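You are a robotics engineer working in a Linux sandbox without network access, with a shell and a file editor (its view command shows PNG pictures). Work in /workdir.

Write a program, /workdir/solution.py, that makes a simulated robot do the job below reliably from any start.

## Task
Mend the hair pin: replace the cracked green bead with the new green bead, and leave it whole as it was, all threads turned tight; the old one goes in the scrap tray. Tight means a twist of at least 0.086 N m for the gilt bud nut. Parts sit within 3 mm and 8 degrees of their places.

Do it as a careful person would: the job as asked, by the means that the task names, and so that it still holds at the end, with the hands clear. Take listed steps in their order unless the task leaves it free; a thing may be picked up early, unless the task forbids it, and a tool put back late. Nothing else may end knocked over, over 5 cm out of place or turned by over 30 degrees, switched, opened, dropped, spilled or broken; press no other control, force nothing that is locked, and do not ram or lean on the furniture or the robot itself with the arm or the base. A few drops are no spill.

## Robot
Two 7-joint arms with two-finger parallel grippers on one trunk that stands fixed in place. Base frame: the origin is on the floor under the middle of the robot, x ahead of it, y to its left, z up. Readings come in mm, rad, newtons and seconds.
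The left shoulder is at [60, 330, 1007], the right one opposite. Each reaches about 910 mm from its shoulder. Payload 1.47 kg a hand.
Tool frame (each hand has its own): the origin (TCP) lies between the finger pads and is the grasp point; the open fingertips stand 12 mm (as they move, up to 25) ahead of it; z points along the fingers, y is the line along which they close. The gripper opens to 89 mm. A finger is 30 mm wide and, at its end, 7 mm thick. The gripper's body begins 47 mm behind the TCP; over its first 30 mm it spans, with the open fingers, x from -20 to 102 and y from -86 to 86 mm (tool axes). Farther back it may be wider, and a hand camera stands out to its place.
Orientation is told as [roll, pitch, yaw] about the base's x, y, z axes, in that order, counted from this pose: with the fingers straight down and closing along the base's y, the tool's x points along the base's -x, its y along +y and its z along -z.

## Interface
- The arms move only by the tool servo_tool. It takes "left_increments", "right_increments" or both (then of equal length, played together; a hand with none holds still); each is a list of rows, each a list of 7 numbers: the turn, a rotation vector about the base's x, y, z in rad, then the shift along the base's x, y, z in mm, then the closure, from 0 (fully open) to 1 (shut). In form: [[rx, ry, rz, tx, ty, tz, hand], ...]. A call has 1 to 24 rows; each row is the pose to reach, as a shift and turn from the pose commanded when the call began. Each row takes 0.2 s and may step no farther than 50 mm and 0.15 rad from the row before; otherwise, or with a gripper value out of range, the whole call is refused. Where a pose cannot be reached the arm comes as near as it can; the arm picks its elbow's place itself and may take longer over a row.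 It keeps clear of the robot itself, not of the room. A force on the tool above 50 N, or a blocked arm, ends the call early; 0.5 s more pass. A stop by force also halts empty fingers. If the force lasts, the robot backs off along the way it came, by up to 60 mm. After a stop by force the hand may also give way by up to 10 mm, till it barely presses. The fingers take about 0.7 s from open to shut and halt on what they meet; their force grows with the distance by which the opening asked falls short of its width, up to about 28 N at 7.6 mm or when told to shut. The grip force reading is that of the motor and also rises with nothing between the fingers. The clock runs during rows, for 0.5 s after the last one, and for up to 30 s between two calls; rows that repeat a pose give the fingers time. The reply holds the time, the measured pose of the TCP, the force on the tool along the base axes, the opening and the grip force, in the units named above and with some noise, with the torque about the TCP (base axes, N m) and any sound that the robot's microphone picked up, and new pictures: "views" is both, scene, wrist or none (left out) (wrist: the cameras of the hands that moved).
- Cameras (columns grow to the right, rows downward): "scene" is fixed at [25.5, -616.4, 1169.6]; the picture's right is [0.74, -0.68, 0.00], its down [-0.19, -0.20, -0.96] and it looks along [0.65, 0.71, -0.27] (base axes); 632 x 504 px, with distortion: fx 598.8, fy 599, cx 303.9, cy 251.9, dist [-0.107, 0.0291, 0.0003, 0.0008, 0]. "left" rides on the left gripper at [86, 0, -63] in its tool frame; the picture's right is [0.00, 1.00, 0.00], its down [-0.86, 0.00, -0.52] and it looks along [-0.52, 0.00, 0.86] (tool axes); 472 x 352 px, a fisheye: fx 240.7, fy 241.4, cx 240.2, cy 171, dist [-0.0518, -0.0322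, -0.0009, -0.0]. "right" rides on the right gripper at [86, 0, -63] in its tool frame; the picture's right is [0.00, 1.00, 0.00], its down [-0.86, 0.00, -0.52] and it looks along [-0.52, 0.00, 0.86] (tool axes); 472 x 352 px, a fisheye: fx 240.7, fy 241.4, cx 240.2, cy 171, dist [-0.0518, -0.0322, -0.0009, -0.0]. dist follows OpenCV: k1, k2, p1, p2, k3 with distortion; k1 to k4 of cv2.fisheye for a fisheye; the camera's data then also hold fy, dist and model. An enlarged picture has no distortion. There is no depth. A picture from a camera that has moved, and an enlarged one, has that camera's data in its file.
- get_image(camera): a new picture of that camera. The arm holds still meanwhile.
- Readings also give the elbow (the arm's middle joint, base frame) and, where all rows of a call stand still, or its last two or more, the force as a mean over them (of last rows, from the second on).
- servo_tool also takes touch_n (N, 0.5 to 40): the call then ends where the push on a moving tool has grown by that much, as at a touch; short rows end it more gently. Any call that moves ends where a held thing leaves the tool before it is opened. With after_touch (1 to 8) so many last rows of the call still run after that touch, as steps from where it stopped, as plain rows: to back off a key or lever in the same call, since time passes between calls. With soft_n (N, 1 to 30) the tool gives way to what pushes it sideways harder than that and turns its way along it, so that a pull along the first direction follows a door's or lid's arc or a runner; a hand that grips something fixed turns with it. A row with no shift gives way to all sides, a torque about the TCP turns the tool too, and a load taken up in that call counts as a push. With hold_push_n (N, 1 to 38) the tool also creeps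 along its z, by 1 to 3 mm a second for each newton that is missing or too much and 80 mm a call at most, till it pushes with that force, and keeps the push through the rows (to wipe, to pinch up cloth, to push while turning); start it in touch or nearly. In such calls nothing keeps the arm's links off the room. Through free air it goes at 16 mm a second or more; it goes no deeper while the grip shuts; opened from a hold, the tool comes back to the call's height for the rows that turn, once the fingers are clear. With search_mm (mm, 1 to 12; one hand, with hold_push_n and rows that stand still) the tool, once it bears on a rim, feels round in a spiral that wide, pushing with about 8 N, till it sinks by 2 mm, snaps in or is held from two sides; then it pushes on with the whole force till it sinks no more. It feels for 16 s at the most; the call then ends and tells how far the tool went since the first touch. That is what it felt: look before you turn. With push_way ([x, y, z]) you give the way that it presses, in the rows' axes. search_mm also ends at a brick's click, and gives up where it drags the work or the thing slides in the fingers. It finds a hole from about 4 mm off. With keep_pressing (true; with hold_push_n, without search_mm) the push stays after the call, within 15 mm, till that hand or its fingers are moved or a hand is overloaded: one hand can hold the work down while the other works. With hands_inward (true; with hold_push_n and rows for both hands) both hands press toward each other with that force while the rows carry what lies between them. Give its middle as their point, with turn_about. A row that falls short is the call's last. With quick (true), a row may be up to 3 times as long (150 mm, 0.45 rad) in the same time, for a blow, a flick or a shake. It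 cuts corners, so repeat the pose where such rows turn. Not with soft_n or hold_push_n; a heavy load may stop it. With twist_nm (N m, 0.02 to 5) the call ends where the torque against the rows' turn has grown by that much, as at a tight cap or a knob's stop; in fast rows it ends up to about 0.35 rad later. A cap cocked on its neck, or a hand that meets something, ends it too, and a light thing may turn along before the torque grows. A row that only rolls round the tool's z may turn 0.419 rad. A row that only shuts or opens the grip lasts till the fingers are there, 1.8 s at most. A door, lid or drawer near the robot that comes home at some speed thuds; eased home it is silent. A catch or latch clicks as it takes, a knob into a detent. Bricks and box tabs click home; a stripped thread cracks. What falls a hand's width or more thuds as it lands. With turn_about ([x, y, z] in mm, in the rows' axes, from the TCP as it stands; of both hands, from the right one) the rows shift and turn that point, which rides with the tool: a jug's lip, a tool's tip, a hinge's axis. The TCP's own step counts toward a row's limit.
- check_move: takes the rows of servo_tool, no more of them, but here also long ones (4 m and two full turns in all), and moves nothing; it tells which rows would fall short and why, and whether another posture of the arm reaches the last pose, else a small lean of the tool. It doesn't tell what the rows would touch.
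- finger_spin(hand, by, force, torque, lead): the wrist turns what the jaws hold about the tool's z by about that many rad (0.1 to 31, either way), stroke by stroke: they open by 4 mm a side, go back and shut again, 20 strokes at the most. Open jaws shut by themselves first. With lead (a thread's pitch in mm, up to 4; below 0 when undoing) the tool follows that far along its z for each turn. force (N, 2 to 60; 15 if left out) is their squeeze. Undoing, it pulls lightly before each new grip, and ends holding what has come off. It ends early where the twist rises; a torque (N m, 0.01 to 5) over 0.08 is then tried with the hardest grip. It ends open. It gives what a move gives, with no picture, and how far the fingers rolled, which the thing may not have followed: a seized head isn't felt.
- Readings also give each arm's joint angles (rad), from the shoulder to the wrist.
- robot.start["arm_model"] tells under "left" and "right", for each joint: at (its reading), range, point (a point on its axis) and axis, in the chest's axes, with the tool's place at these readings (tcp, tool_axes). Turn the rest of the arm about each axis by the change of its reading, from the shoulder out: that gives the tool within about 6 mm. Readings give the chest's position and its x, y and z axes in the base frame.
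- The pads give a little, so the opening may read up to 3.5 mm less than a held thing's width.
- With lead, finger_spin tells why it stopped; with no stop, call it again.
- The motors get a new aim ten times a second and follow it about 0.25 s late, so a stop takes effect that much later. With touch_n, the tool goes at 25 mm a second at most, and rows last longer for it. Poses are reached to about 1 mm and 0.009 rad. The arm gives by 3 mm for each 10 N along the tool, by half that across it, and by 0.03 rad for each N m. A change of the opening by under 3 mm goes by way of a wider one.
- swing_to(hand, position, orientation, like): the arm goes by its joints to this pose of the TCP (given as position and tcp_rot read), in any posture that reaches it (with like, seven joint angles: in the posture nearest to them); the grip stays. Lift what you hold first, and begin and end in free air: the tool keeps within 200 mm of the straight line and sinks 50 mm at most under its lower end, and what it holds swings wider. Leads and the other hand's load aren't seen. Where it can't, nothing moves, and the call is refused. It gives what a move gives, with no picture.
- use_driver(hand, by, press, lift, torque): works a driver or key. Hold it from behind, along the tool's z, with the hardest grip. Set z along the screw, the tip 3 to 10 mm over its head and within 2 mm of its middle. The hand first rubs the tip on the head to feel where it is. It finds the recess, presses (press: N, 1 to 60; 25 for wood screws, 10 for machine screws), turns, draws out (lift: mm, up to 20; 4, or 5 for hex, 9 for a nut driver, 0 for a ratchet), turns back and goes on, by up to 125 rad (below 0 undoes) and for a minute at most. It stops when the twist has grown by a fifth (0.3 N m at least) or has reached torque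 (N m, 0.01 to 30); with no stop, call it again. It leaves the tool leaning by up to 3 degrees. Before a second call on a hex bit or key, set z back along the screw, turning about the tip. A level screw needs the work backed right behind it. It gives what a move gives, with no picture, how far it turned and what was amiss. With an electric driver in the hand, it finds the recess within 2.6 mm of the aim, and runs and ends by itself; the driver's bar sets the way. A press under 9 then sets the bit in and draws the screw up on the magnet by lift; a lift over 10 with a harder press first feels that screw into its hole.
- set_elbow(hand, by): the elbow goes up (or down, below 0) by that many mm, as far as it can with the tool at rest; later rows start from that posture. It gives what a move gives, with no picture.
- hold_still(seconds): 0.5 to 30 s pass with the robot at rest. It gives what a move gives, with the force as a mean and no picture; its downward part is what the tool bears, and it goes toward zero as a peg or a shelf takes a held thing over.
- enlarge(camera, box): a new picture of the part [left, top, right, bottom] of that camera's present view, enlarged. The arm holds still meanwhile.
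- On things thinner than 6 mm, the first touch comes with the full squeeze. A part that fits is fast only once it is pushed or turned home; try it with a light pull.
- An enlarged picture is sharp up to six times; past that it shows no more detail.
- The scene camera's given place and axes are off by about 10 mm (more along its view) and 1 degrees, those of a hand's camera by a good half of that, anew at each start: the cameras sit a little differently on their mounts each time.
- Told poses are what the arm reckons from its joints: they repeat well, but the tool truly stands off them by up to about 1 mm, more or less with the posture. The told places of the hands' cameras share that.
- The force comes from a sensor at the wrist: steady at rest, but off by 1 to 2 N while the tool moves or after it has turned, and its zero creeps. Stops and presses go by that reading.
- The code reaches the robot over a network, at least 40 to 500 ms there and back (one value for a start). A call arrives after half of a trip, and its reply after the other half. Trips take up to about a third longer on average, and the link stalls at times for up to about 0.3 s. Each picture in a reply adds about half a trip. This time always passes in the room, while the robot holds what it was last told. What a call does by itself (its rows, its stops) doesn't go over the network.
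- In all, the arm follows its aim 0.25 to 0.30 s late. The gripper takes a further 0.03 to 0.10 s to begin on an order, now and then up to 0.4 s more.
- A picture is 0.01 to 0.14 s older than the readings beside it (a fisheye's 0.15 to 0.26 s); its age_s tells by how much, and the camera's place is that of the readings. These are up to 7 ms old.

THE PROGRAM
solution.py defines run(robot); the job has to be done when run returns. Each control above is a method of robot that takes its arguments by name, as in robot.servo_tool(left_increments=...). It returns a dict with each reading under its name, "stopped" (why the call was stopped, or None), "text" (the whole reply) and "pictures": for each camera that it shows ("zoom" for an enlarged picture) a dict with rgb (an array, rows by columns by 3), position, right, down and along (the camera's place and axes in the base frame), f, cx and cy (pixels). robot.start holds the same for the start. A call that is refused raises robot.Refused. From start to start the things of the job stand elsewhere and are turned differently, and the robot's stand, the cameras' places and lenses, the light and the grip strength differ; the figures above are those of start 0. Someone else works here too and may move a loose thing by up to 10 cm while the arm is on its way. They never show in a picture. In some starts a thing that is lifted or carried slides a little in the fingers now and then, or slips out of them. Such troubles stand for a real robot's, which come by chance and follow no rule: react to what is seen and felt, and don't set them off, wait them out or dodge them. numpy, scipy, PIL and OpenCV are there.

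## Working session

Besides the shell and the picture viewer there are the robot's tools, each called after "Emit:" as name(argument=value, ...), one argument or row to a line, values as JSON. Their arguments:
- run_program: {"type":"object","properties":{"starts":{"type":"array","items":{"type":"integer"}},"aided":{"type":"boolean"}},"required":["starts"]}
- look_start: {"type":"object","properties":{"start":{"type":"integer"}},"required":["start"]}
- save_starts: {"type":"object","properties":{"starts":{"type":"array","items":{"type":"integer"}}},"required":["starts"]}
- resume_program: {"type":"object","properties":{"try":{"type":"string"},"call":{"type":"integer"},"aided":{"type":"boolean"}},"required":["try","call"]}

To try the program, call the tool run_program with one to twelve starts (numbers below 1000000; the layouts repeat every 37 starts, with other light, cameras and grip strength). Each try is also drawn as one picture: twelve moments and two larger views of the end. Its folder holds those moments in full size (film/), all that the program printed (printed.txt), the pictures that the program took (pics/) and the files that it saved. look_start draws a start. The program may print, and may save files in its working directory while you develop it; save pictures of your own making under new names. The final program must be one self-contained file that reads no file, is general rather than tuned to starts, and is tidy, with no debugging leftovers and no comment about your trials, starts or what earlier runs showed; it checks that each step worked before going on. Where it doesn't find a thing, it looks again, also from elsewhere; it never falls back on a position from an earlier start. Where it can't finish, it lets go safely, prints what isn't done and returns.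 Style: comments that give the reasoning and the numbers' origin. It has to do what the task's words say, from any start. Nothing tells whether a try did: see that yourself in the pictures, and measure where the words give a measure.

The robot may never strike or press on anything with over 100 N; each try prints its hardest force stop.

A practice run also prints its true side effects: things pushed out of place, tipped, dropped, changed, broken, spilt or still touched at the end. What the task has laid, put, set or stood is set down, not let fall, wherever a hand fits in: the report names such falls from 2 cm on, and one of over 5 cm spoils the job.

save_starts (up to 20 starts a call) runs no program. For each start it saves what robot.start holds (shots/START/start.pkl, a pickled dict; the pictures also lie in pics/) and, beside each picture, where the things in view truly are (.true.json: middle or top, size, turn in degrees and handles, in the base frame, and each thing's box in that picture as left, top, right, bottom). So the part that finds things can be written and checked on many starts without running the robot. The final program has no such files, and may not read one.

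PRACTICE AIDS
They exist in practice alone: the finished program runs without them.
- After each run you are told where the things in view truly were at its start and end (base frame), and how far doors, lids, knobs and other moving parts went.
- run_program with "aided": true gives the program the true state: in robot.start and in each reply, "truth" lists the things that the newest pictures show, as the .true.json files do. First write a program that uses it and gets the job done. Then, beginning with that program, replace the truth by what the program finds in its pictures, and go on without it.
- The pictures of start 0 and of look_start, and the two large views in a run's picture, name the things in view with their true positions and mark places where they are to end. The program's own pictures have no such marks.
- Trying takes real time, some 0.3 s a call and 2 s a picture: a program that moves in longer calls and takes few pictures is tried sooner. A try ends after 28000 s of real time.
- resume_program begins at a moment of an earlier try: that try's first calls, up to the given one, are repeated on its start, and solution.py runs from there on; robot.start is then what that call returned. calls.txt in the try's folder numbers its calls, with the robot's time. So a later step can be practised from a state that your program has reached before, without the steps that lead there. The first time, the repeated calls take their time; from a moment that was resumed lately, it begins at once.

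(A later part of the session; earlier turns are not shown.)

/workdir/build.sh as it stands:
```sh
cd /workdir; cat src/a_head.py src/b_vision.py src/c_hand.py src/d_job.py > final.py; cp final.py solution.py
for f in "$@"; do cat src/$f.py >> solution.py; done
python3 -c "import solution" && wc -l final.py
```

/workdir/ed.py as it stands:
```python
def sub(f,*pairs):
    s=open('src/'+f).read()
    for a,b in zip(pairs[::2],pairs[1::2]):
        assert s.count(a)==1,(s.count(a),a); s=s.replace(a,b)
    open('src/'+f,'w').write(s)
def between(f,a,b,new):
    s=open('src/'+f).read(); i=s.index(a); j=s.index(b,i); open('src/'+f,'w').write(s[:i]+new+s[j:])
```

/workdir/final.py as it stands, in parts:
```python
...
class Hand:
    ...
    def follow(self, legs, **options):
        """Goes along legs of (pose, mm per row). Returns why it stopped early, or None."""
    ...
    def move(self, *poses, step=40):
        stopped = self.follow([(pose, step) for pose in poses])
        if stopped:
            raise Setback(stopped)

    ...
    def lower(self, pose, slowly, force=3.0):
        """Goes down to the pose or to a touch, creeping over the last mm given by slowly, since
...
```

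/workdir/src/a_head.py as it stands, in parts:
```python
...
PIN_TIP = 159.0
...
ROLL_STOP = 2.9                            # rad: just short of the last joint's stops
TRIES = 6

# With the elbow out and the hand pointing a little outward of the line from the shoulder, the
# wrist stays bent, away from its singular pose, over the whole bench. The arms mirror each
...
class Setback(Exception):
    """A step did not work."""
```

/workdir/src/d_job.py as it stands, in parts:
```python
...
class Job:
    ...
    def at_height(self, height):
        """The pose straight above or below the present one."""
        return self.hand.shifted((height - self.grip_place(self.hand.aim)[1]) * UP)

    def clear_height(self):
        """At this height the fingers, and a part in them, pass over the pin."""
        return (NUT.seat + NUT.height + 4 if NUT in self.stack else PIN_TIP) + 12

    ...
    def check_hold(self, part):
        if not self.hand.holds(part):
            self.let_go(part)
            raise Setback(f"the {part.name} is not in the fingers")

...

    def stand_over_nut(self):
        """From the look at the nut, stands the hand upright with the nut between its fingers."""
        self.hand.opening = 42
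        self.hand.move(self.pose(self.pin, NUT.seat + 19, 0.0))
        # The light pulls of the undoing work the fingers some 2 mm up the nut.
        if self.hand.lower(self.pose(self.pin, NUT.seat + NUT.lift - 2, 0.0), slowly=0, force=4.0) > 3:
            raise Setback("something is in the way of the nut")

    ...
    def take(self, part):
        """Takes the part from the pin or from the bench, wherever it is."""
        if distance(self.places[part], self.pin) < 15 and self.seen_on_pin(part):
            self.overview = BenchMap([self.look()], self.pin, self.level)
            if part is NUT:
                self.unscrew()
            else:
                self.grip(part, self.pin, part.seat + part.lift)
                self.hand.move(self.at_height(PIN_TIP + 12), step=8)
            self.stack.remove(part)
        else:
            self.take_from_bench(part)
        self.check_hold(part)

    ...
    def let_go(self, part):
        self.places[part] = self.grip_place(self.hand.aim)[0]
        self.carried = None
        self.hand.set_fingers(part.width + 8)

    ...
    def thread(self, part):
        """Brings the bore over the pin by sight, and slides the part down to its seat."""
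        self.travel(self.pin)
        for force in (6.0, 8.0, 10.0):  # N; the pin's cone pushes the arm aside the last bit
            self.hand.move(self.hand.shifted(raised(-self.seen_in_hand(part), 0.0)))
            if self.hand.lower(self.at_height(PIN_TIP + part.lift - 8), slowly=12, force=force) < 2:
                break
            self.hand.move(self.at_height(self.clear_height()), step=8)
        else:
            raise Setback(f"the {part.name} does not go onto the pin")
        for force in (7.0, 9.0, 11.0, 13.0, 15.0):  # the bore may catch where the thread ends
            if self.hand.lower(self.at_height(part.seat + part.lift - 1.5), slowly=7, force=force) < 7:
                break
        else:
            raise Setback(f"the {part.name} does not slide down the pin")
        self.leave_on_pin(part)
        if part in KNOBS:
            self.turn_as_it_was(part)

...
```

```bash
cd /workdir; grep -v "fit_level\|set_fingers\|truth" runs/037_start46/trace.txt | cut -c1-160 | sed -n '5,200p' | grep -v "white bead" | head -110
```

```text
21 616s lower(([630.25, 46.75, 754.77] <a>)) -> 3.63 ([630.2, 46.9, 758.4] F [-0.3, 0.2, 0.1] 16.10 stopped in row 6 (left hand): the force on the tool changed 
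LAID blue bead ([634.0, 47.0, 726.0], 0, -88.0)
24 619s approach(blue bead [639.8, 45.15] (0.87)) -> () 
26 620s approach(blue bead [633.89, 48.72] (0.87)) -> (0.87 -0.42) 
29 630s lower(([624.86, 52.76, 788.06] <a>)) -> 0.14 ([624.8, 52.5, 788.2] F [-0.1, -0.2, 0.1] 30.00 )
30 630s locate(blue bead) -> ([634.15, 47.19] None) 
30 630s approach(blue bead [634.15, 47.19]) -> (0.87 -0.42) 
32 635s lower(([625.13, 51.24, 749.26] <a>)) -> -0.26 ([625.1, 50.8, 749.0] F [0.2, -0.1, -0.2] 25.90 )
33 636s take(blue bead) -> None 
33 636s free_spot(blue bead 0.87) -> [660.59, -99.26] 
36 648s lower(([651.0, -96.95, 746.25] <a>)) -> 3.05 ([651.8, -97.0, 749.3] F [-0.1, -0.2, 0.8] 16.10 stopped in row 17 (left hand): the force on the tool chang
38 650s bring(blue bead .) -> None (0.25 0.92 0.53 1.56 -1.96 0.57 1.91)
DONE ([661.0, -99.0, 726.0], 0, -77.0)
41 653s seen_on_pin(small petal ring) -> True 
44 657s lower(([664.73, 21.55, 880.06] <a>)) -> -0.06 ([664.4, 21.1, 880.0] F [-0.1, 0.3, 0.3] 23.50 )
46 660s take(small petal ring) -> None 
49 671s lower(([610.21, -38.37, 758.57] <a>)) -> 0.13 ([610.4, -37.8, 758.7] F [0.2, -0.1, -0.1] 13.70 )
LAID small petal ring ([621.0, -38.0, 725.0], 0, -88.0)
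52 674s approach(small petal ring [619.98, -39.94] (0.87)) -> (0.87 -0.20) 
55 684s lower(([610.28, -37.98, 788.06] <a>)) -> 0.24 ([610.5, -38.0, 788.3] F [-0.1, 0.0, -0.3] 27.60 )
56 684s locate(small petal ring) -> ([620.93, -38.37] None) 
56 684s approach(small petal ring [620.93, -38.37]) -> (0.87 -0.20) 
58 688s lower(([611.23, -36.43, 753.06] <a>)) -> 0.24 ([611.1, -36.5, 753.3] F [0.8, 0.3, 0.2] 23.50 )
59 690s take(small petal ring) -> None 
59 690s free_spot(small petal ring 0.87) -> [676.59, 140.74] 
62 !! stopped in row 7 (left hand): the held thing left the tool; the commanded pose is now the measured one
62 700s lower(([666.71, 139.75, 750.06] <a>)) -> 18.34 ([667.2, 140.0, 768.4] F [-0.3, 0.3, 0.2] 0.00 stopped in row 7 (left hand): the held thing left the tool
63 701s approach(small petal ring [677.07, 140.79] (0.87)) -> (0.87 0.09) 
65 704s lower(([667.22, 139.93, 788.06] <a>)) -> -0.06 ([666.8, 140.1, 788.0] F [-0.1, 0.0, -0.1] 28.10 )
66 704s approach(small petal ring [670.22, 146.24] (0.87)) -> (0.87 0.09) 
68 706s lower(([660.36, 145.34, 788.06] <a>)) -> 0.24 ([660.6, 145.1, 788.3] F [0.2, -0.1, 0.1] 28.10 )
69 706s locate(small petal ring) -> ([670.34, 146.27] None) 
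69 706s approach(small petal ring [670.34, 146.27]) -> (0.87 0.09) 
71 710s lower(([660.49, 145.36, 753.06] <a>)) -> 0.14 ([660.7, 145.5, 753.2] F [-0.1, -0.2, 0.3] 24.00 )
72 711s take(small petal ring) -> None 
78 722s free_spot(small petal ring 0.87) -> [612.59, 124.74] 
81 733s lower(([602.8, 124.43, 750.06] <a>)) -> 3.04 ([602.7, 124.3, 753.1] F [0.1, 0.3, 0.3] 13.70 stopped in row 17 (left hand): the force on the tool changed
83 735s bring(small petal ring .) -> None (0.01 0.50 0.41 2.14 -2.21 0.56 2.40)
DONE ([613.0, 125.0, 725.0], 0, -76.0)
89 743s lower(([664.73, 21.55, 864.26] <a>)) -> 0.64 ([664.8, 21.6, 864.9] F [-0.3, 0.1, 0.3] 26.90 )
94 757s lower(([718.85, -55.92, 750.96] <a>)) -> 0.34 ([719.3, -55.8, 751.3] F [0.1, 0.4, 0.2] 16.80 )
100 765s swing(([547.36, 20.22, 989.63] <a>)) -> None (-0.67 0.50 1.47 1.96 -0.94 0.92 1.02)
DONE ([737.0, -50.0, 726.0], 0, -59.0)
115 776s seen_on_pin(large petal ring) -> True 
118 781s lower(([664.73, 21.55, 857.06] <a>)) -> 0.34 ([665.1, 21.3, 857.4] F [0.3, -0.4, 0.4] 23.50 )
120 785s take(large petal ring) -> None 
123 796s lower(([630.19, 121.63, 758.57] <a>)) -> 0.53 ([630.1, 121.6, 759.1] F [0.2, -0.2, 2.5] 13.90 )
LAID large petal ring ([638.0, 120.0, 727.0], 15, -75.0)
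126 799s approach(large petal ring [639.9, 119.93] (0.87)) -> (0.87 0.04) 
129 809s lower(([630.01, 119.57, 788.06] <a>)) -> -0.06 ([629.9, 119.7, 788.0] F [0.3, -0.2, 0.0] 27.60 )
130 809s locate(large petal ring) -> ([639.69, 120.35] None) 
130 809s approach(large petal ring [639.69, 120.35]) -> (0.87 0.04) 
132 814s lower(([629.8, 119.99, 753.06] <a>)) -> 0.84 ([630.1, 120.1, 753.9] F [0.5, -0.2, 1.7] 23.50 )
133 815s take(large petal ring) -> None 
133 815s free_spot(large petal ring 0.87) -> [676.59, 180.74] 
136 825s lower(([666.74, 179.3, 750.06] <a>)) -> 2.64 ([667.3, 179.5, 752.7] F [0.3, -0.2, 0.5] 13.70 stopped in row 16 (left hand): the force on the tool chang
138 828s bring(large petal ring .) -> None (-0.38 0.72 0.74 2.01 -2.17 0.70 2.15)
DONE ([674.0, 181.0, 725.0], 0, -68.0)
141 830s seen_on_pin(red bead) -> True 
144 837s lower(([664.73, 21.55, 837.56] <a>)) -> 0.34 ([664.3, 21.6, 837.9] F [-0.1, -0.2, -0.3] 30.70 )
146 841s take(red bead) -> None 
149 852s lower(([635.27, 63.61, 755.07] <a>)) -> 3.23 ([635.0, 63.7, 758.3] F [-0.4, -0.3, 0.7] 20.90 stopped in row 6 (left hand): the force on the tool change
LAID red bead ([644.0, 65.0, 730.0], 24, -95.0)
152 855s approach(red bead [644.71, 62.05] (0.87)) -> () 
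154 856s approach(red bead [643.8, 67.87] (0.87)) -> (0.87 -0.04) 
157 866s lower(([633.92, 68.25, 788.06] <a>)) -> 0.54 ([634.6, 68.3, 788.6] F [-0.3, 0.2, -0.2] 34.80 )
158 866s find_lying(red bead [643.8, 67.87, 720.18]) -> ([643.88, 64.9] (1.57 -1.57)) 
158 866s locate(red bead) -> ([643.88, 64.9] (1.57 -1.57)) 
158 866s stand_up(red bead [643.88, 64.9] 1.57 -1.57) -> False 
158 866s approach(red bead [643.88, 64.9]) -> (0.87 -0.39) 
161 879s lower(([634.74, 68.68, 749.56] <a>)) -> -0.06 ([634.8, 68.9, 749.5] F [-0.1, -0.3, 0.0] 30.70 )
162 880s free_spot(red bead -0.21) -> [620.59, 228.74] 
165 891s lower(([610.96, 226.74, 746.56] <a>)) -> 3.04 ([611.5, 226.6, 749.6] F [-0.2, -0.2, 0.2] 21.60 stopped in row 17 (left hand): the force on the tool cha
167 894s approach(red bead [621.2, 228.59] (0.87)) -> (0.87 0.21) 
169 896s lower(([611.51, 226.58, 788.06] <a>)) -> 0.24 ([611.3, 225.9, 788.3] F [-0.1, -0.2, -0.1] 35.30 )
170 896s approach(red bead [625.68, 226.82] (0.87)) -> (0.87 0.20) 
172 898s lower(([615.99, 224.82, 788.06] <a>)) -> 0.34 ([616.3, 225.0, 788.4] F [-0.1, 0.1, 0.1] 35.30 )
173 898s locate(red bead) -> ([625.98, 226.76] None) 
173 898s approach(red bead [625.98, 226.76]) -> (0.87 0.20) 
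175 903s lower(([616.29, 224.76, 749.56] <a>)) -> -0.16 ([616.0, 224.6, 749.4] F [0.4, -0.3, -0.2] 31.20 )
176 904s take(red bead) -> None 
176 904s free_spot(red bead 0.87) -> [612.59, -163.26] 
179 919s lower(([603.26, -159.87, 746.56] <a>)) -> 2.64 ([603.4, -159.9, 749.2] F [0.3, -0.1, 0.7] 20.40 stopped in row 18 (left hand): the force on the tool ch
181 921s bring(red bead .) -> None (0.20 1.01 0.77 1.57 -2.05 0.71 1.82)
DONE ([613.0, -163.0, 728.0], 0, -89.0)
184 924s seen_on_pin(fluted gilt bead) -> True 
188 932s lower(([664.73, 21.55, 827.26] <a>)) -> -0.16 ([665.0, 21.3, 827.1] F [0.0, -0.1, -0.1] 28.30 )
190 936s take(fluted gilt bead) RAISED stopped in row 9 (left hand): the force on the tool passed its limit at 50 N (the readings are from after the stop); the 
LAID fluted gilt bead ([675.0, 20.0, 803.0], 0, -91.0)
195 940s seen_on_pin(fluted gilt bead) -> True 
199 948s lower(([664.73, 21.55, 827.26] <a>)) -> -0.16 ([664.0, 21.6, 827.1] F [0.2, 0.1, 0.1] 28.10 )
201 953s take(fluted gilt bead) -> None 
201 953s free_spot(fluted gilt bead 0.87) -> [620.59, 228.74] 
202 !! heard: thud
202 !! stopped in row 21 (left hand): the held thing left the tool; the commanded pose is now the measured one
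203 959s approach(fluted gilt bead [619.77, 228.36] (0.87)) -> (0.87 0.20) 
205 964s lower(([610.08, 226.35, 788.06] <a>)) -> 0.64 ([611.0, 226.4, 788.7] F [0.5, 0.1, 0.4] 31.90 )
206 964s find_lying(fluted gilt bead [619.77, 228.36, 720.18]) -> None 
212 971s approach(fluted gilt bead [642.59, 236.74]) -> (0.87 0.23) 
212 971s approach(fluted gilt bead [804.59, 58.74]) -> () 
212 971s approach(fluted gilt bead [808.59, 86.74]) -> () 
212 971s approach(fluted gilt bead [696.59, 182.74]) -> (0.87 0.16) 
212 971s approach(fluted gilt bead [642.59, 236.74] (0.87)) -> (0.87 0.23) 
215 983s lower(([632.95, 234.53, 788.06] <a>)) -> 0.14 ([633.0, 234.2, 788.2] F [0.1, 0.0, 0.0] 31.90 )
216 983s approach(fluted gilt bead [639.33, 234.38] (0.87)) -> (0.87 0.22) 
218 985s lower(([629.68, 232.21, 788.06] <a>)) -> -0.06 ([630.2, 232.8, 788.0] F [-0.1, 0.0, 0.0] 31.90 )
219 985s locate(fluted gilt bead) -> ([639.18, 234.52] None) 
219 985s approach(fluted gilt bead [639.18, 234.52]) -> (0.87 0.22) 
221 990s lower(([629.53, 232.35, 749.26] <a>)) -> -0.26 ([629.5, 232.3, 749.0] F [-0.1, 0.0, 0.1] 28.10 )
222 991s take(fluted gilt bead) -> None 
```

```bash
cd /workdir; ls runs/037_start46; grep -n "limit" runs/037_start46/calls.txt | cut -c1-400; sed -n '402,409p' runs/037_start46/calls.txt | cut -c1-250; grep "^1[89][0-9] " runs/037_start46/trace.txt | sed -n '8,32p' | cut -c1-200; grep -l "passed its limit" runs/*/trace.txt runs/*/printed.txt
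```

```text
calls.txt
film
film.png
pics
printed.txt
solution.py
trace.txt
views.pkl
402 924.4 s get_image
403 925.3 s servo_tool
404 930.8 s servo_tool
405 932.0 s servo_tool
406 933.5 s servo_tool
407 935.8 s servo_tool
408 937.2 s servo_tool
409 938.5 s servo_tool
184 924s fit_level(<a> [674.59, 20.74, 798.18] 4) -> ([674.99, 21.06, 798.18] 0.36) 
184 924s seen_on_pin(fluted gilt bead) -> True 
185 truth red bead [613.0, -163.0, 728.0] tilt 0 yaw -89.0
186 truth red bead [613.0, -163.0, 728.0] tilt 0 yaw -89.0
187 truth red bead [613.0, -163.0, 728.0] tilt 0 yaw -89.0
188 truth red bead [613.0, -163.0, 728.0] tilt 0 yaw -89.0
188 932s lower(([664.73, 21.55, 827.26] <a>)) -> -0.16 ([665.0, 21.3, 827.1] F [0.0, -0.1, -0.1] 28.30 )
189 truth red bead [613.0, -163.0, 728.0] tilt 0 yaw -89.0
189 934s set_fingers(0) -> None ([665.0, 21.1, 827.1] F [0.2, -0.1, -0.1] 17.50 )
190 truth red bead [613.0, -163.0, 728.0] tilt 0 yaw -89.0
190 936s take(fluted gilt bead) RAISED stopped in row 9 (left hand): the force on the tool passed its limit at 50 N (the readings are from after the stop); the commanded pose is now the measured one
191 truth red bead [613.0, -163.0, 728.0] tilt 0 yaw -89.0
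191 937s set_fingers(26) -> None ([664.7, 20.6, 848.5] F [0.4, -0.1, -0.3] 25.70 )
192 truth red bead [613.0, -163.0, 728.0] tilt 0 yaw -89.0
193 truth red bead [613.0, -163.0, 728.0] tilt 0 yaw -89.0
194 truth fluted gilt bead [675.0, 20.0, 803.0] tilt 0 yaw -91.0
195 truth fluted gilt bead [675.0, 20.0, 803.0] tilt 0 yaw -91.0
195 940s fit_level(<a> [674.59, 20.74, 798.18] 4) -> ([675.58, 20.7, 798.18] 0.33) 
195 940s seen_on_pin(fluted gilt bead) -> True 
196 truth fluted gilt bead [675.0, 20.0, 803.0] tilt 0 yaw -91.0
197 truth fluted gilt bead [675.0, 20.0, 803.0] tilt 0 yaw -91.0
198 truth fluted gilt bead [675.0, 20.0, 803.0] tilt 0 yaw -91.0
199 truth fluted gilt bead [675.0, 20.0, 803.0] tilt 0 yaw -91.0
199 948s lower(([664.73, 21.55, 827.26] <a>)) -> -0.16 ([664.0, 21.6, 827.1] F [0.2, 0.1, 0.1] 28.10 )
runs/012_start46/trace.txt
runs/037_start46/trace.txt
runs/007_start11/printed.txt
runs/007_start4/printed.txt
runs/007_start9/printed.txt
runs/012_start46/printed.txt
runs/037_start46/printed.txt
```

```bash
cd /workdir; python3 - <<'EOF'
from ed import *
sub('a_head.py','''TRIES = 6
''','''TRIES = 6
SLIDING_FORCES = (7.0, 9.0, 11.0, 13.0, 15.0)  # N, one per try; the first just outweighs friction
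''')
sub('d_job.py','''    def stand_over_nut(self):''','''    def draw_off(self, part):
        """Slides the held part up and off the pin. Should its bore catch, the stop eases the
        sideways push, and the next pull is a little firmer."""
        for force in SLIDING_FORCES:
            stopped = self.hand.follow([(self.at_height(PIN_TIP + 12), 5.0)], touch_n=force)
            self.check_hold(part)
            if not stopped:
                return
        self.hand.lower(self.at_height(part.seat + part.lift), slowly=7, force=SLIDING_FORCES[-1])
        self.let_go(part)
        raise Setback(f"the {part.name} does not slide up the pin")

    def stand_over_nut(self):''',
'''                self.hand.move(self.at_height(PIN_TIP + 12), step=8)
            self.stack.remove(part)''','''                self.draw_off(part)
            self.stack.remove(part)''',
'''                break
            self.hand.move(self.at_height(self.clear_height()), step=8)
''','''                break
            self.draw_off(part)
''',
'''        for force in (7.0, 9.0, 11.0, 13.0, 15.0):  # the bore may catch where the thread ends
''','''        for force in SLIDING_FORCES:  # the bore may catch on its way
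''',
'''        else:
            raise Setback(f"the {part.name} does not slide down the pin")''','''        else:
            self.draw_off(part)
            raise Setback(f"the {part.name} does not slide down the pin")''')
EOF
sh build.sh z_dev
```

```text
1226 final.py
```

Emit:
run_program(
  starts=[87,88,89,90,91,92,93,94,95,96,97,98],
)

```text
start 87: the program ran to its end; ended at 959 s after 277 calls; force stops 0; side effects: none; picture: runs/038_start87/film.png
truly, at the start (base frame, mm): gilt foot cup middle [675.0, 70.0, 773.0], turned -90.0 degrees; new green bead middle [591.0, 250.0, 730.0], turned -135.0 degrees; fluted gilt bead middle [675.0, 70.0, 803.0], turned -90.0 degrees; red bead middle [675.0, 70.0, 816.0], turned -90.0 degrees; large petal ring middle [675.0, 70.0, 829.0], turned -90.0 degrees; white bead middle [675.0, 70.0, 841.0], turned -90.0 degrees; small petal ring middle [675.0, 70.0, 852.0], turned -90.0 degrees; blue bead middle [675.0, 70.0, 864.0], turned -90.0 degrees; gilt bud nut middle [675.0, 70.0, 882.0], turned -90.0 degrees; cracked green bead middle [675.0, 70.0, 788.0], turned -90.0 degrees; pin scrap top [690.0, -130.0, 724.0], turned -90.0 degrees
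truly, at the end (base frame, mm): gilt foot cup middle [675.0, 70.0, 773.0], turned -90.0 degrees; new green bead middle [675.0, 70.0, 788.0], turned -150.0 degrees; fluted gilt bead middle [675.0, 70.0, 803.0], turned -90.0 degrees; red bead middle [675.0, 70.0, 816.0], turned -90.0 degrees; large petal ring middle [675.0, 70.0, 829.0], turned -90.0 degrees; white bead middle [675.0, 70.0, 841.0], turned -89.0 degrees; small petal ring middle [675.0, 70.0, 852.0], turned -90.0 degrees; blue bead middle [675.0, 70.0, 864.0], turned -89.0 degrees; gilt bud nut middle [675.0, 70.0, 882.0], turned -168.0 degrees; cracked green bead middle [692.0, -131.0, 734.0], turned -103.0 degrees; pin scrap top [690.0, -130.0, 724.0], turned -90.0 degrees; hair pin leaflet middle [846.0, 70.0, 853.0], turned -90.0 degrees; iron wire spool middle [815.0, 360.0, 738.0], turned -90.0 degrees; vice screw bar middle [350.0, -575.0, 866.0], turned to 0.0 degrees (shut 0.0, open 200.0); steel casting flask middle [705.0, 535.0, 795.0], turned -90.0 degrees; copper wire spool middle [810.0, 445.0, 738.0], turned -90.0 degrees
truly, parts that move: vice screw bar turns from 0 (shut) to 200 (open) degrees: 0 at the start, 0 to 0 on the way, 0 at the end; vice jaw slides from 0 (shut) to 80 (open) mm: 0 at the start, 0 to 0 on the way, 0 at the end
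The hair pin is mended, and the cracked bead is in the scrap tray.

start 88: the program ran to its end; ended at 983 s after 262 calls; force stops 0; side effects: none; picture: runs/038_start88/film.png
truly, at the start (base frame, mm): gilt foot cup middle [675.0, 20.0, 773.0], turned -90.0 degrees; new green bead middle [554.0, 74.0, 730.0], turned 117.0 degrees; fluted gilt bead middle [675.0, 20.0, 803.0], turned -90.0 degrees; red bead middle [675.0, 20.0, 816.0], turned -90.0 degrees; large petal ring middle [675.0, 20.0, 829.0], turned -90.0 degrees; white bead middle [675.0, 20.0, 841.0], turned -90.0 degrees; small petal ring middle [675.0, 20.0, 852.0], turned -90.0 degrees; blue bead middle [675.0, 20.0, 864.0], turned -90.0 degrees; gilt bud nut middle [675.0, 20.0, 882.0], turned -90.0 degrees; cracked green bead middle [675.0, 20.0, 788.0], turned -90.0 degrees; pin scrap top [607.0, -53.0, 724.0], turned -91.0 degrees; scrap tray middle [607.0, -53.0, 730.0], turned -91.0 degrees
truly, at the end (base frame, mm): gilt foot cup middle [675.0, 20.0, 773.0], turned -89.0 degrees; new green bead middle [675.0, 20.0, 788.0], turned 118.0 degrees; fluted gilt bead middle [675.0, 19.0, 803.0], turned -89.0 degrees; red bead middle [675.0, 19.0, 816.0], turned -90.0 degrees; large petal ring middle [675.0, 19.0, 829.0], turned -89.0 degrees; white bead middle [675.0, 20.0, 841.0], turned -88.0 degrees; small petal ring middle [675.0, 20.0, 852.0], turned -89.0 degrees; blue bead middle [675.0, 20.0, 864.0], turned -88.0 degrees; gilt bud nut middle [675.0, 20.0, 882.0], turned -153.0 degrees; cracked green bead middle [607.0, -53.0, 734.0], turned -98.0 degrees; pin scrap top [607.0, -53.0, 724.0], turned -91.0 degrees; scrap tray middle [607.0, -53.0,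 730.0], turned -91.0 degrees; hair pin leaflet middle [842.0, 38.0, 853.0], turned -90.0 degrees; iron wire spool middle [815.0, 310.0, 738.0], turned -90.0 degrees; steel casting flask middle [705.0, 485.0, 795.0], turned -90.0 degrees; copper wire spool middle [810.0, 395.0, 738.0], turned -90.0 degrees
truly, parts that move: vice screw bar turns from 0 (shut) to 200 (open) degrees: 0 at the start, 0 to 0 on the way, 0 at the end
The hair pin is mended, and the cracked bead is in the scrap tray.

start 89: the program ran to its end; ended at 905 s after 278 calls; force stops 0; side effects: none; picture: runs/038_start89/film.png
truly, at the start (base frame, mm): gilt foot cup middle [675.0, 20.0, 773.0], turned -90.0 degrees; new green bead middle [574.0, 142.0, 730.0], turned 27.0 degrees; fluted gilt bead middle [675.0, 20.0, 803.0], turned -90.0 degrees; red bead middle [675.0, 20.0, 816.0], turned -90.0 degrees; large petal ring middle [675.0, 20.0, 829.0], turned -90.0 degrees; white bead middle [675.0, 20.0, 841.0], turned -90.0 degrees; small petal ring middle [675.0, 20.0, 852.0], turned -90.0 degrees; blue bead middle [675.0, 20.0, 864.0], turned -90.0 degrees; gilt bud nut middle [675.0, 20.0, 882.0], turned -90.0 degrees; cracked green bead middle [675.0, 20.0, 788.0], turned -90.0 degrees; pin scrap top [690.0, -180.0, 724.0], turned -90.0 degrees
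truly, at the end (base frame, mm): gilt foot cup middle [675.0, 20.0, 773.0], turned -90.0 degrees; new green bead middle [675.0, 19.0, 788.0], turned 21.0 degrees; fluted gilt bead middle [675.0, 20.0, 803.0], turned -89.0 degrees; red bead middle [675.0, 19.0, 816.0], turned -90.0 degrees; large petal ring middle [675.0, 19.0, 829.0], turned -89.0 degrees; white bead middle [676.0, 20.0, 841.0], turned -89.0 degrees; small petal ring middle [675.0, 19.0, 852.0], turned -89.0 degrees; blue bead middle [675.0, 20.0, 864.0], turned -89.0 degrees; gilt bud nut middle [675.0, 20.0, 882.0], turned -165.0 degrees; cracked green bead middle [689.0, -180.0, 734.0], turned -102.0 degrees; pin scrap top [690.0, -180.0, 724.0], turned -90.0 degrees; hair pin leaflet middle [847.0, 8.0, 853.0], turned -89.0 degrees; iron wire spool middle [815.0, 310.0, 738.0], turned -90.0 degrees; steel casting flask middle [705.0, 485.0, 795.0], turned -90.0 degrees; copper wire spool middle [810.0, 395.0, 738.0], turned -90.0 degrees; vice screw bar middle [350.0, -625.0, 866.0], turned to 0.0 degrees (shut 0.0, open 200.0)
truly, parts that move: vice screw bar turns from 0 (shut) to 200 (open) degrees: 0 at the start, 0 to 0 on the way, 0 at the end
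The hair pin is mended, and the cracked bead is in the scrap tray.

start 90: the program ran to its end; ended at 866 s after 267 calls; force stops 0; side effects: none; picture: runs/038_start90/film.png
truly, at the start (base frame, mm): gilt foot cup middle [675.0, 20.0, 773.0], turned -90.0 degrees; new green bead middle [583.0, 130.0, 730.0], turned -43.0 degrees; fluted gilt bead middle [675.0, 20.0, 803.0], turned -90.0 degrees; red bead middle [675.0, 20.0, 816.0], turned -90.0 degrees; large petal ring middle [675.0, 20.0, 829.0], turned -90.0 degrees; white bead middle [675.0, 20.0, 841.0], turned -90.0 degrees; small petal ring middle [675.0, 20.0, 852.0], turned -90.0 degrees; blue bead middle [675.0, 20.0, 864.0], turned -90.0 degrees; gilt bud nut middle [675.0, 20.0, 882.0], turned -90.0 degrees; cracked green bead middle [675.0, 20.0, 788.0], turned -90.0 degrees; pin scrap top [690.0, -180.0, 724.0], turned -90.0 degrees
truly, at the end (base frame, mm): gilt foot cup middle [675.0, 19.0, 773.0], turned -90.0 degrees; new green bead middle [675.0, 20.0, 788.0], turned -49.0 degrees; fluted gilt bead middle [675.0, 20.0, 803.0], turned -90.0 degrees; red bead middle [675.0, 20.0, 816.0], turned -89.0 degrees; large petal ring middle [675.0, 19.0, 829.0], turned -89.0 degrees; white bead middle [675.0, 19.0, 841.0], turned -90.0 degrees; small petal ring middle [675.0, 20.0, 852.0], turned -89.0 degrees; blue bead middle [675.0, 20.0, 864.0], turned -89.0 degrees; gilt bud nut middle [675.0, 20.0, 882.0], turned -155.0 degrees; cracked green bead middle [691.0, -181.0, 734.0], turned -102.0 degrees; pin scrap top [690.0, -180.0, 724.0], turned -90.0 degrees; hair pin leaflet middle [846.0, 17.0, 853.0], turned -91.0 degrees; iron wire spool middle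 [815.0, 310.0, 738.0], turned -90.0 degrees; steel casting flask middle [705.0, 485.0, 795.0], turned -90.0 degrees; copper wire spool middle [810.0, 395.0, 738.0], turned -90.0 degrees; vice screw bar middle [350.0, -625.0, 866.0], turned to 0.0 degrees (shut 0.0, open 200.0)
truly, parts that move: vice screw bar turns from 0 (shut) to 200 (open) degrees: 0 at the start, 0 to 0 on the way, 0 at the end
The hair pin is mended, and the cracked bead is in the scrap tray.

start 91: the program ran to its end; ended at 846 s after 264 calls; force stops 0; side effects: none; picture: runs/038_start91/film.png
truly, at the start (base frame, mm): gilt foot cup middle [675.0, -180.0, 773.0], turned -90.0 degrees; new green bead middle [560.0, 66.0, 730.0], turned -9.0 degrees; fluted gilt bead middle [675.0, -180.0, 803.0], turned -90.0 degrees; red bead middle [675.0, -180.0, 816.0], turned -90.0 degrees; large petal ring middle [675.0, -180.0, 829.0], turned -90.0 degrees; white bead middle [675.0, -180.0, 841.0], turned -90.0 degrees; small petal ring middle [675.0, -180.0, 852.0], turned -90.0 degrees; blue bead middle [675.0, -180.0, 864.0], turned -90.0 degrees; gilt bud nut middle [675.0, -180.0, 882.0], turned -90.0 degrees; cracked green bead middle [675.0, -180.0, 788.0], turned -90.0 degrees; pin scrap top [641.0, -74.0, 724.0], turned 56.0 degrees
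truly, at the end (base frame, mm): gilt foot cup middle [675.0, -180.0, 773.0], turned -90.0 degrees; new green bead middle [675.0, -180.0, 788.0], turned -34.0 degrees; fluted gilt bead middle [675.0, -180.0, 803.0], turned -87.0 degrees; red bead middle [675.0, -180.0, 816.0], turned -87.0 degrees; large petal ring middle [675.0, -180.0, 829.0], turned -86.0 degrees; white bead middle [675.0, -180.0, 841.0], turned -86.0 degrees; small petal ring middle [675.0, -180.0, 852.0], turned -86.0 degrees; blue bead middle [675.0, -180.0, 864.0], turned -87.0 degrees; gilt bud nut middle [675.0, -180.0, 882.0], turned 26.0 degrees; cracked green bead middle [642.0, -75.0, 734.0], turned -79.0 degrees; pin scrap top [641.0, -74.0, 724.0], turned 56.0 degrees; hair pin leaflet middle [836.0, -172.0, 853.0], turned -89.0 degrees; scrap tray middle [641.0, -74.0, 730.0], turned 56.0 degrees; steel wire spool middle [815.0, -475.0, 738.0], turned -90.0 degrees; brass wire spool middle [895.0, -465.0, 738.0], turned -90.0 degrees
The hair pin is mended, and the cracked bead is in the scrap tray.

start 92: the program ran to its end; ended at 985 s after 297 calls; force stops 0; side effects: none; picture: runs/038_start92/film.png
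truly, at the start (base frame, mm): gilt foot cup middle [675.0, 70.0, 773.0], turned -90.0 degrees; new green bead middle [591.0, 338.0, 730.0], turned 138.0 degrees; fluted gilt bead middle [675.0, 70.0, 803.0], turned -90.0 degrees; red bead middle [675.0, 70.0, 816.0], turned -90.0 degrees; large petal ring middle [675.0, 70.0, 829.0], turned -90.0 degrees; white bead middle [675.0, 70.0, 841.0], turned -90.0 degrees; small petal ring middle [675.0, 70.0, 852.0], turned -90.0 degrees; blue bead middle [675.0, 70.0, 864.0], turned -90.0 degrees; gilt bud nut middle [675.0, 70.0, 882.0], turned -90.0 degrees; cracked green bead middle [675.0, 70.0, 788.0], turned -90.0 degrees; pin scrap top [690.0, -130.0, 724.0], turned -90.0 degrees
truly, at the end (base frame, mm): gilt foot cup middle [675.0, 70.0, 773.0], turned -90.0 degrees; new green bead middle [675.0, 70.0, 788.0], turned 104.0 degrees; fluted gilt bead middle [675.0, 70.0, 803.0], turned -90.0 degrees; red bead middle [675.0, 70.0, 816.0], turned -90.0 degrees; large petal ring middle [675.0, 70.0, 829.0], turned -87.0 degrees; white bead middle [675.0, 70.0, 841.0], turned -89.0 degrees; small petal ring middle [675.0, 70.0, 852.0], turned -90.0 degrees; blue bead middle [675.0, 70.0, 864.0], turned -90.0 degrees; gilt bud nut middle [675.0, 70.0, 882.0], turned -139.0 degrees; cracked green bead middle [691.0, -128.0, 734.0], turned -103.0 degrees; pin scrap top [690.0, -130.0, 724.0], turned -90.0 degrees; hair pin leaflet middle [846.0, 70.0, 853.0], turned -90.0 degrees; iron wire spool middle [815.0, 360.0, 738.0], turned -90.0 degrees; vice screw bar middle [350.0, -575.0, 866.0], turned to 0.0 degrees (shut 0.0, open 200.0); steel casting flask middle [705.0, 535.0, 795.0], turned -90.0 degrees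; copper wire spool middle [810.0, 445.0, 738.0], turned -90.0 degrees
truly, parts that move: vice screw bar turns from 0 (shut) to 200 (open) degrees: 0 at the start, 0 to 0 on the way, 0 at the end; vice jaw slides from 0 (shut) to 80 (open) mm: 0 at the start, 0 to 0 on the way, 0 at the end
Trying again, as stopped in row 18 (left hand): the held thing left the tool; the commanded pose is now the measured one.
The hair pin is mended, and the cracked bead is in the scrap tray.

start 93: the program ran to its end; ended at 918 s after 264 calls; force stops 0; side effects: none; picture: runs/038_start93/film.png
truly, at the start (base frame, mm): gilt foot cup middle [675.0, 20.0, 773.0], turned -90.0 degrees; new green bead middle [619.0, 91.0, 730.0], turned 66.0 degrees; fluted gilt bead middle [675.0, 20.0, 803.0], turned -90.0 degrees; red bead middle [675.0, 20.0, 816.0], turned -90.0 degrees; large petal ring middle [675.0, 20.0, 829.0], turned -90.0 degrees; white bead middle [675.0, 20.0, 841.0], turned -90.0 degrees; small petal ring middle [675.0, 20.0, 852.0], turned -90.0 degrees; blue bead middle [675.0, 20.0, 864.0], turned -90.0 degrees; gilt bud nut middle [675.0, 20.0, 882.0], turned -90.0 degrees; cracked green bead middle [675.0, 20.0, 788.0], turned -90.0 degrees; pin scrap top [690.0, -180.0, 724.0], turned -90.0 degrees
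truly, at the end (base frame, mm): gilt foot cup middle [675.0, 20.0, 773.0], turned -90.0 degrees; new green bead middle [675.0, 20.0, 788.0], turned 62.0 degrees; fluted gilt bead middle [675.0, 20.0, 803.0], turned -89.0 degrees; red bead middle [675.0, 19.0, 816.0], turned -89.0 degrees; large petal ring middle [675.0, 20.0, 829.0], turned -89.0 degrees; white bead middle [675.0, 20.0, 841.0], turned -89.0 degrees; small petal ring middle [675.0, 19.0, 852.0], turned -89.0 degrees; blue bead middle [675.0, 20.0, 864.0], turned -88.0 degrees; gilt bud nut middle [675.0, 20.0, 882.0], turned -155.0 degrees; cracked green bead middle [691.0, -178.0, 734.0], turned -102.0 degrees; pin scrap top [690.0, -180.0, 724.0], turned -90.0 degrees; hair pin leaflet middle [844.0, 26.0, 853.0], turned -90.0 degrees; iron wire spool middle [815.0, 310.0, 738.0], turned -90.0 degrees; steel casting flask middle [705.0, 485.0, 795.0], turned -90.0 degrees; copper wire spool middle [810.0, 395.0, 738.0], turned -90.0 degrees; vice screw bar middle [350.0, -625.0, 866.0], turned to 0.0 degrees (shut 0.0, open 200.0)
truly, parts that move: vice screw bar turns from 0 (shut) to 200 (open) degrees: 0 at the start, 0 to 0 on the way, 0 at the end
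The hair pin is mended, and the cracked bead is in the scrap tray.

start 94: the program ran to its end; ended at 947 s after 266 calls; force stops 0; side effects: none; picture: runs/038_start94/film.png
truly, at the start (base frame, mm): gilt foot cup middle [675.0, -80.0, 773.0], turned -90.0 degrees; new green bead middle [664.0, 19.0, 730.0], turned -43.0 degrees; fluted gilt bead middle [675.0, -80.0, 803.0], turned -90.0 degrees; red bead middle [675.0, -80.0, 816.0], turned -90.0 degrees; large petal ring middle [675.0, -80.0, 829.0], turned -90.0 degrees; white bead middle [675.0, -80.0, 841.0], turned -90.0 degrees; small petal ring middle [675.0, -80.0, 852.0], turned -90.0 degrees; blue bead middle [675.0, -80.0, 864.0], turned -90.0 degrees; gilt bud nut middle [675.0, -80.0, 882.0], turned -90.0 degrees; cracked green bead middle [675.0, -80.0, 788.0], turned -90.0 degrees; pin scrap top [574.0, -67.0, 724.0], turned 5.0 degrees
truly, at the end (base frame, mm): gilt foot cup middle [675.0, -80.0, 773.0], turned -90.0 degrees; new green bead middle [675.0, -80.0, 788.0], turned -51.0 degrees; fluted gilt bead middle [675.0, -80.0, 803.0], turned -86.0 degrees; red bead middle [675.0, -80.0, 816.0], turned -91.0 degrees; large petal ring middle [675.0, -80.0, 829.0], turned -90.0 degrees; white bead middle [675.0, -80.0, 841.0], turned -86.0 degrees; small petal ring middle [675.0, -81.0, 852.0], turned -89.0 degrees; blue bead middle [675.0, -80.0, 864.0], turned -89.0 degrees; gilt bud nut middle [675.0, -80.0, 882.0], turned -117.0 degrees; cracked green bead middle [575.0, -66.0, 734.0], turned -85.0 degrees; pin scrap top [574.0, -67.0, 724.0], turned 5.0 degrees; scrap tray middle [574.0, -67.0, 730.0], turned 5.0 degrees; hair pin leaflet middle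 [838.0, -71.0, 853.0], turned -87.0 degrees; steel wire spool middle [815.0, -375.0, 738.0], turned -90.0 degrees; brass wire spool middle [895.0, -365.0, 738.0], turned -90.0 degrees
The hair pin is mended, and the cracked bead is in the scrap tray.

start 95: the program ran to its end; ended at 925 s after 295 calls; force stops 0; side effects: none; picture: runs/038_start95/film.png
truly, at the start (base frame, mm): gilt foot cup middle [675.0, 20.0, 773.0], turned -90.0 degrees; new green bead middle [644.0, 123.0, 730.0], turned -46.0 degrees; fluted gilt bead middle [675.0, 20.0, 803.0], turned -90.0 degrees; red bead middle [675.0, 20.0, 816.0], turned -90.0 degrees; large petal ring middle [675.0, 20.0, 829.0], turned -90.0 degrees; white bead middle [675.0, 20.0, 841.0], turned -90.0 degrees; small petal ring middle [675.0, 20.0, 852.0], turned -90.0 degrees; blue bead middle [675.0, 20.0, 864.0], turned -90.0 degrees; gilt bud nut middle [675.0, 20.0, 882.0], turned -90.0 degrees; cracked green bead middle [675.0, 20.0, 788.0], turned -90.0 degrees; pin scrap top [690.0, -180.0, 724.0], turned -90.0 degrees
truly, at the end (base frame, mm): gilt foot cup middle [675.0, 20.0, 773.0], turned -91.0 degrees; new green bead middle [675.0, 20.0, 788.0], turned -55.0 degrees; fluted gilt bead middle [675.0, 20.0, 803.0], turned 94.0 degrees; red bead middle [675.0, 20.0, 816.0], turned -91.0 degrees; large petal ring middle [675.0, 20.0, 829.0], turned -89.0 degrees; white bead middle [675.0, 20.0, 841.0], turned -89.0 degrees; small petal ring middle [675.0, 20.0, 852.0], turned -90.0 degrees; blue bead middle [675.0, 20.0, 864.0], turned -87.0 degrees; gilt bud nut middle [675.0, 20.0, 882.0], turned -154.0 degrees; cracked green bead middle [691.0, -177.0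, 734.0], turned -103.0 degrees; pin scrap top [690.0, -180.0, 724.0], turned -90.0 degrees; hair pin leaflet middle [846.0, 20.0, 853.0], turned -90.0 degrees; iron wire spool middle [815.0, 310.0, 738.0], turned -90.0 degrees; steel casting flask middle [705.0, 485.0, 795.0], turned -90.0 degrees; copper wire spool middle [810.0, 395.0, 738.0], turned -90.0 degrees; vice screw bar middle [350.0, -625.0, 866.0], turned to 0.0 degrees (shut 0.0, open 200.0)
truly, parts that move: vice screw bar turns from 0 (shut) to 200 (open) degrees: 0 at the start, 0 to 0 on the way, 0 at the end
Trying again, as the fluted gilt bead is not in the fingers.
The hair pin is mended, and the cracked bead is in the scrap tray.

start 96: the program ran to its end; ended at 904 s after 280 calls; force stops 0; side effects: none; picture: runs/038_start96/film.png
truly, at the start (base frame, mm): gilt foot cup middle [675.0, 20.0, 773.0], turned -90.0 degrees; new green bead middle [677.0, 223.0, 730.0], turned -161.0 degrees; fluted gilt bead middle [675.0, 20.0, 803.0], turned -90.0 degrees; red bead middle [675.0, 20.0, 816.0], turned -90.0 degrees; large petal ring middle [675.0, 20.0, 829.0], turned -90.0 degrees; white bead middle [675.0, 20.0, 841.0], turned -90.0 degrees; small petal ring middle [675.0, 20.0, 852.0], turned -90.0 degrees; blue bead middle [675.0, 20.0, 864.0], turned -90.0 degrees; gilt bud nut middle [675.0, 20.0, 882.0], turned -90.0 degrees; cracked green bead middle [675.0, 20.0, 788.0], turned -90.0 degrees; pin scrap top [690.0, -180.0, 724.0], turned -90.0 degrees
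truly, at the end (base frame, mm): gilt foot cup middle [675.0, 20.0, 773.0], turned -90.0 degrees; new green bead middle [675.0, 20.0, 788.0], turned -177.0 degrees; fluted gilt bead middle [675.0, 20.0, 803.0], turned -87.0 degrees; red bead middle [675.0, 20.0, 816.0], turned -91.0 degrees; large petal ring middle [675.0, 20.0, 829.0], turned -90.0 degrees; white bead middle [675.0, 20.0, 841.0], turned -86.0 degrees; small petal ring middle [675.0, 20.0, 852.0], turned -88.0 degrees; blue bead middle [675.0, 20.0, 864.0], turned -90.0 degrees; gilt bud nut middle [675.0, 20.0, 882.0], turned -124.0 degrees; cracked green bead middle [692.0, -176.0, 734.0], turned -103.0 degrees; pin scrap top [690.0, -180.0, 724.0], turned -90.0 degrees; hair pin leaflet middle [846.0, 20.0, 853.0], turned -90.0 degrees; iron wire spool middle [815.0, 310.0, 738.0], turned -90.0 degrees; steel casting flask middle [705.0, 485.0, 795.0], turned -90.0 degrees; copper wire spool middle [810.0, 395.0, 738.0], turned -90.0 degrees; vice screw bar middle [350.0, -625.0, 866.0], turned to 0.0 degrees (shut 0.0, open 200.0)
truly, parts that move: vice screw bar turns from 0 (shut) to 200 (open) degrees: 0 at the start, 0 to 0 on the way, 0 at the end
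Trying again, as the arm fell short of its aim.
The hair pin is mended, and the cracked bead is in the scrap tray.

start 97: the program ran to its end; ended at 863 s after 263 calls; force stops 0; side effects: none; picture: runs/038_start97/film.png
truly, at the start (base frame, mm): gilt foot cup middle [675.0, -80.0, 773.0], turned -90.0 degrees; new green bead middle [567.0, 79.0, 730.0], turned 126.0 degrees; fluted gilt bead middle [675.0, -80.0, 803.0], turned -90.0 degrees; red bead middle [675.0, -80.0, 816.0], turned -90.0 degrees; large petal ring middle [675.0, -80.0, 829.0], turned -90.0 degrees; white bead middle [675.0, -80.0, 841.0], turned -90.0 degrees; small petal ring middle [675.0, -80.0, 852.0], turned -90.0 degrees; blue bead middle [675.0, -80.0, 864.0], turned -90.0 degrees; gilt bud nut middle [675.0, -80.0, 882.0], turned -90.0 degrees; cracked green bead middle [675.0, -80.0, 788.0], turned -90.0 degrees; pin scrap top [570.0, -53.0, 724.0], turned 106.0 degrees; scrap tray middle [570.0, -53.0, 730.0], turned 106.0 degrees
truly, at the end (base frame, mm): gilt foot cup middle [675.0, -80.0, 773.0], turned -90.0 degrees; new green bead middle [675.0, -80.0, 788.0], turned 109.0 degrees; fluted gilt bead middle [675.0, -80.0, 803.0], turned -90.0 degrees; red bead middle [675.0, -80.0, 816.0], turned -90.0 degrees; large petal ring middle [675.0, -80.0, 829.0], turned -90.0 degrees; white bead middle [675.0, -80.0, 841.0], turned -90.0 degrees; small petal ring middle [675.0, -80.0, 852.0], turned -89.0 degrees; blue bead middle [675.0, -80.0, 864.0], turned -89.0 degrees; gilt bud nut middle [675.0, -80.0, 882.0], turned 15.0 degrees; cracked green bead middle [572.0, -51.0, 734.0], turned -84.0 degrees; pin scrap top [570.0, -53.0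, 724.0], turned 106.0 degrees; scrap tray middle [570.0, -53.0, 730.0], turned 106.0 degrees; hair pin leaflet middle [825.0, -77.0, 853.0], turned -88.0 degrees; steel wire spool middle [815.0, -375.0, 738.0], turned -90.0 degrees; brass wire spool middle [895.0, -365.0, 738.0], turned -90.0 degrees
The hair pin is mended, and the cracked bead is in the scrap tray.

start 98: the program ran to its end; ended at 940 s after 295 calls; force stops 0; side effects: none; picture: runs/038_start98/film.png
truly, at the start (base frame, mm): gilt foot cup middle [675.0, -80.0, 773.0], turned -90.0 degrees; new green bead middle [619.0, 105.0, 730.0], turned -30.0 degrees; fluted gilt bead middle [675.0, -80.0, 803.0], turned -90.0 degrees; red bead middle [675.0, -80.0, 816.0], turned -90.0 degrees; large petal ring middle [675.0, -80.0, 829.0], turned -90.0 degrees; white bead middle [675.0, -80.0, 841.0], turned -90.0 degrees; small petal ring middle [675.0, -80.0, 852.0], turned -90.0 degrees; blue bead middle [675.0, -80.0, 864.0], turned -90.0 degrees; gilt bud nut middle [675.0, -80.0, 882.0], turned -90.0 degrees; cracked green bead middle [675.0, -80.0, 788.0], turned -90.0 degrees; pin scrap top [690.0, -280.0, 724.0], turned -90.0 degrees; scrap tray middle [690.0, -280.0, 730.0], turned -90.0 degrees
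truly, at the end (base frame, mm): gilt foot cup middle [675.0, -81.0, 773.0], turned -90.0 degrees; new green bead middle [675.0, -80.0, 788.0], turned -45.0 degrees; fluted gilt bead middle [675.0, -81.0, 803.0], turned -90.0 degrees; red bead middle [675.0, -80.0, 816.0], turned -96.0 degrees; large petal ring middle [675.0, -80.0, 829.0], turned -90.0 degrees; white bead middle [675.0, -80.0, 841.0], turned -90.0 degrees; small petal ring middle [675.0, -80.0, 852.0], turned -88.0 degrees; blue bead middle [675.0, -80.0, 864.0], turned -89.0 degrees; gilt bud nut middle [675.0, -80.0, 882.0], turned 19.0 degrees; cracked green bead middle [688.0, -281.0, 734.0], turned -107.0 degrees; pin scrap top [690.0, -280.0, 724.0], turned -90.0 degrees; scrap tray middle [690.0, -280.0, 730.0], turned -90.0 degrees; steel wire spool middle [815.0, -375.0, 738.0], turned -90.0 degrees; hair pin leaflet middle [851.0, -51.0, 853.0], turned -90.0 degrees; brass wire spool middle [895.0, -365.0, 738.0], turned -90.0 degrees
truly, parts that move: vice screw bar turns from 0 (shut) to 200 (open) degrees: 0 at the start, 0 to 0 on the way, 0 at the end
Trying again, as stopped in row 24 (right hand): the held thing left the tool; the commanded pose is now the measured one.
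The hair pin is mended, and the cracked bead is in the scrap tray.
```

```bash
cd /workdir; T() { grep -v "fit_level\|set_fingers\|approach" runs/$1/trace.txt | cut -c1-165; }; echo 96; T 038_start96 | grep -n "RAISED\|!!\|bring\|swing" ; echo 95; T 038_start95 | grep -B5 -A12 "left the"; echo 94; T 038_start94 | tail -16
```

```text
96
2:2 8s swing(([554.76, 7.45, 973.45] <a>)) -> None (-0.55 0.52 1.36 1.93 -0.96 0.90 1.04)
15:25 171s take(gilt bud nut) RAISED the arm fell short of its aim
16:29 178s swing(([547.19, 20.31, 986.43] <a>)) -> None (-0.67 0.50 1.47 1.96 -0.94 0.92 1.03)
24:42 250s bring(gilt bud nut .) -> None (-0.08 0.57 0.22 1.83 -0.17 0.76 0.50)
25:45 256s swing(([547.19, 20.31, 986.43] <a>)) -> None (-0.67 0.50 1.47 1.96 -0.94 0.92 1.03)
31:56 275s bring(blue bead .) -> None (0.03 0.98 0.80 1.68 -2.11 0.74 1.89)
37:67 296s bring(small petal ring .) -> None (0.12 0.98 0.80 1.67 -2.11 0.74 1.88)
43:78 320s bring(white bead .) -> None (0.27 1.08 0.77 1.46 -2.03 0.71 1.75)
49:90 346s bring(large petal ring .) -> None (-0.51 0.65 0.66 2.06 -2.19 0.66 2.23)
55:102 374s bring(red bead .) -> None (0.44 1.24 0.73 1.12 -1.90 0.66 1.55)
61:115 404s bring(fluted gilt bead .) -> None (-0.56 0.47 0.63 2.28 -2.25 0.65 2.41)
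67:131 438s bring(cracked green bead .) -> None (0.27 0.96 0.75 1.26 -1.62 0.70 1.38)
77:152 479s bring(new green bead .) -> None (-0.10 0.54 0.70 1.84 -1.71 0.56 1.74)
86:169 518s bring(fluted gilt bead .) -> None (-0.08 0.53 0.67 1.84 -1.69 0.54 1.73)
95:186 556s bring(red bead .) -> None (-0.09 0.54 0.68 1.84 -1.69 0.55 1.73)
104:203 592s bring(large petal ring .) -> None (-0.07 0.53 0.66 1.84 -1.69 0.55 1.73)
113:220 628s bring(white bead .) -> None (-0.07 0.54 0.67 1.84 -1.69 0.55 1.73)
122:236 660s bring(small petal ring .) -> None (-0.07 0.53 0.67 1.84 -1.69 0.54 1.74)
131:252 690s bring(blue bead .) -> None (-0.05 0.52 0.64 1.84 -1.68 0.53 1.74)
142:275 897s swing(([547.19, 20.31, 986.43] <a>)) -> None (-0.67 0.50 1.47 1.96 -0.94 0.92 1.03)
144:277 899s bring(gilt bud nut .) -> None (-0.29 0.61 0.96 1.85 -1.72 0.69 1.65)
95
94
236 730s lower(([664.75, -79.57, 885.54] <a>)) -> 1.16 ([664.7, -79.4, 886.7] F [-0.1, -0.3, 2.4] 16.00 )
240 734s seen_on_pin(blue bead) -> True 
240 734s bring(blue bead .) -> None (-0.36 0.53 0.90 1.94 -1.76 0.62 1.75)
243 746s lower(([619.66, -253.77, 787.81] <a>)) -> 0.19 ([619.4, -253.5, 788.0] F [0.0, 0.3, 0.0] 35.10 )
244 746s locate(gilt bud nut) -> ([628.69, -256.48] None) 
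247 761s lower(([628.69, -256.48, 746.43] <a>)) -> -0.33 ([628.9, -256.9, 746.1] F [0.1, 0.0, 0.0] 31.20 )
248 762s take(gilt bud nut) -> None 
250 772s lower(([674.74, -79.59, 896.43] <a>)) -> 5.97 ([675.4, -80.0, 902.4] F [-0.1, 0.8, -0.9] 21.70 stopped in row 14 (right hand): the force on the tool change)
251 777s press_and_roll(-1.20) -> None ([675.2, -80.0, 900.0] F [-1.1, -0.4, 4.5] 21.70 )
252 782s press_and_roll(3.00) -> None ([674.7, -79.8, 899.4] F [-1.9, -0.5, 4.4] 21.70 )
253 785s is_held_down() -> True ([674.7, -79.9, 899.5] F [-0.2, 0.0, -0.8] 21.70 stopped in row 7 (right hand): the force on the tool changed)
255 927s spin(1) -> (36.18 the twist at the wrist rose to the torque asked for) ([674.8, -79.5, 894.2] F [0.3, -0.7, 0.1] 33.60 the twist at the wrist rose to the to
258 933s roll_to(0.69) -> None (0.37 0.73 0.03 1.15 -0.03 1.25 0.64)
261 940s swing(([547.63, -79.46, 989.38] <a>)) -> None (-0.96 0.49 1.66 2.07 -0.94 0.91 1.05)
263 942s seen_on_pin(gilt bud nut) -> True 
263 942s bring(gilt bud nut .) -> None (-0.46 0.56 1.04 1.94 -1.74 0.69 1.69)
```

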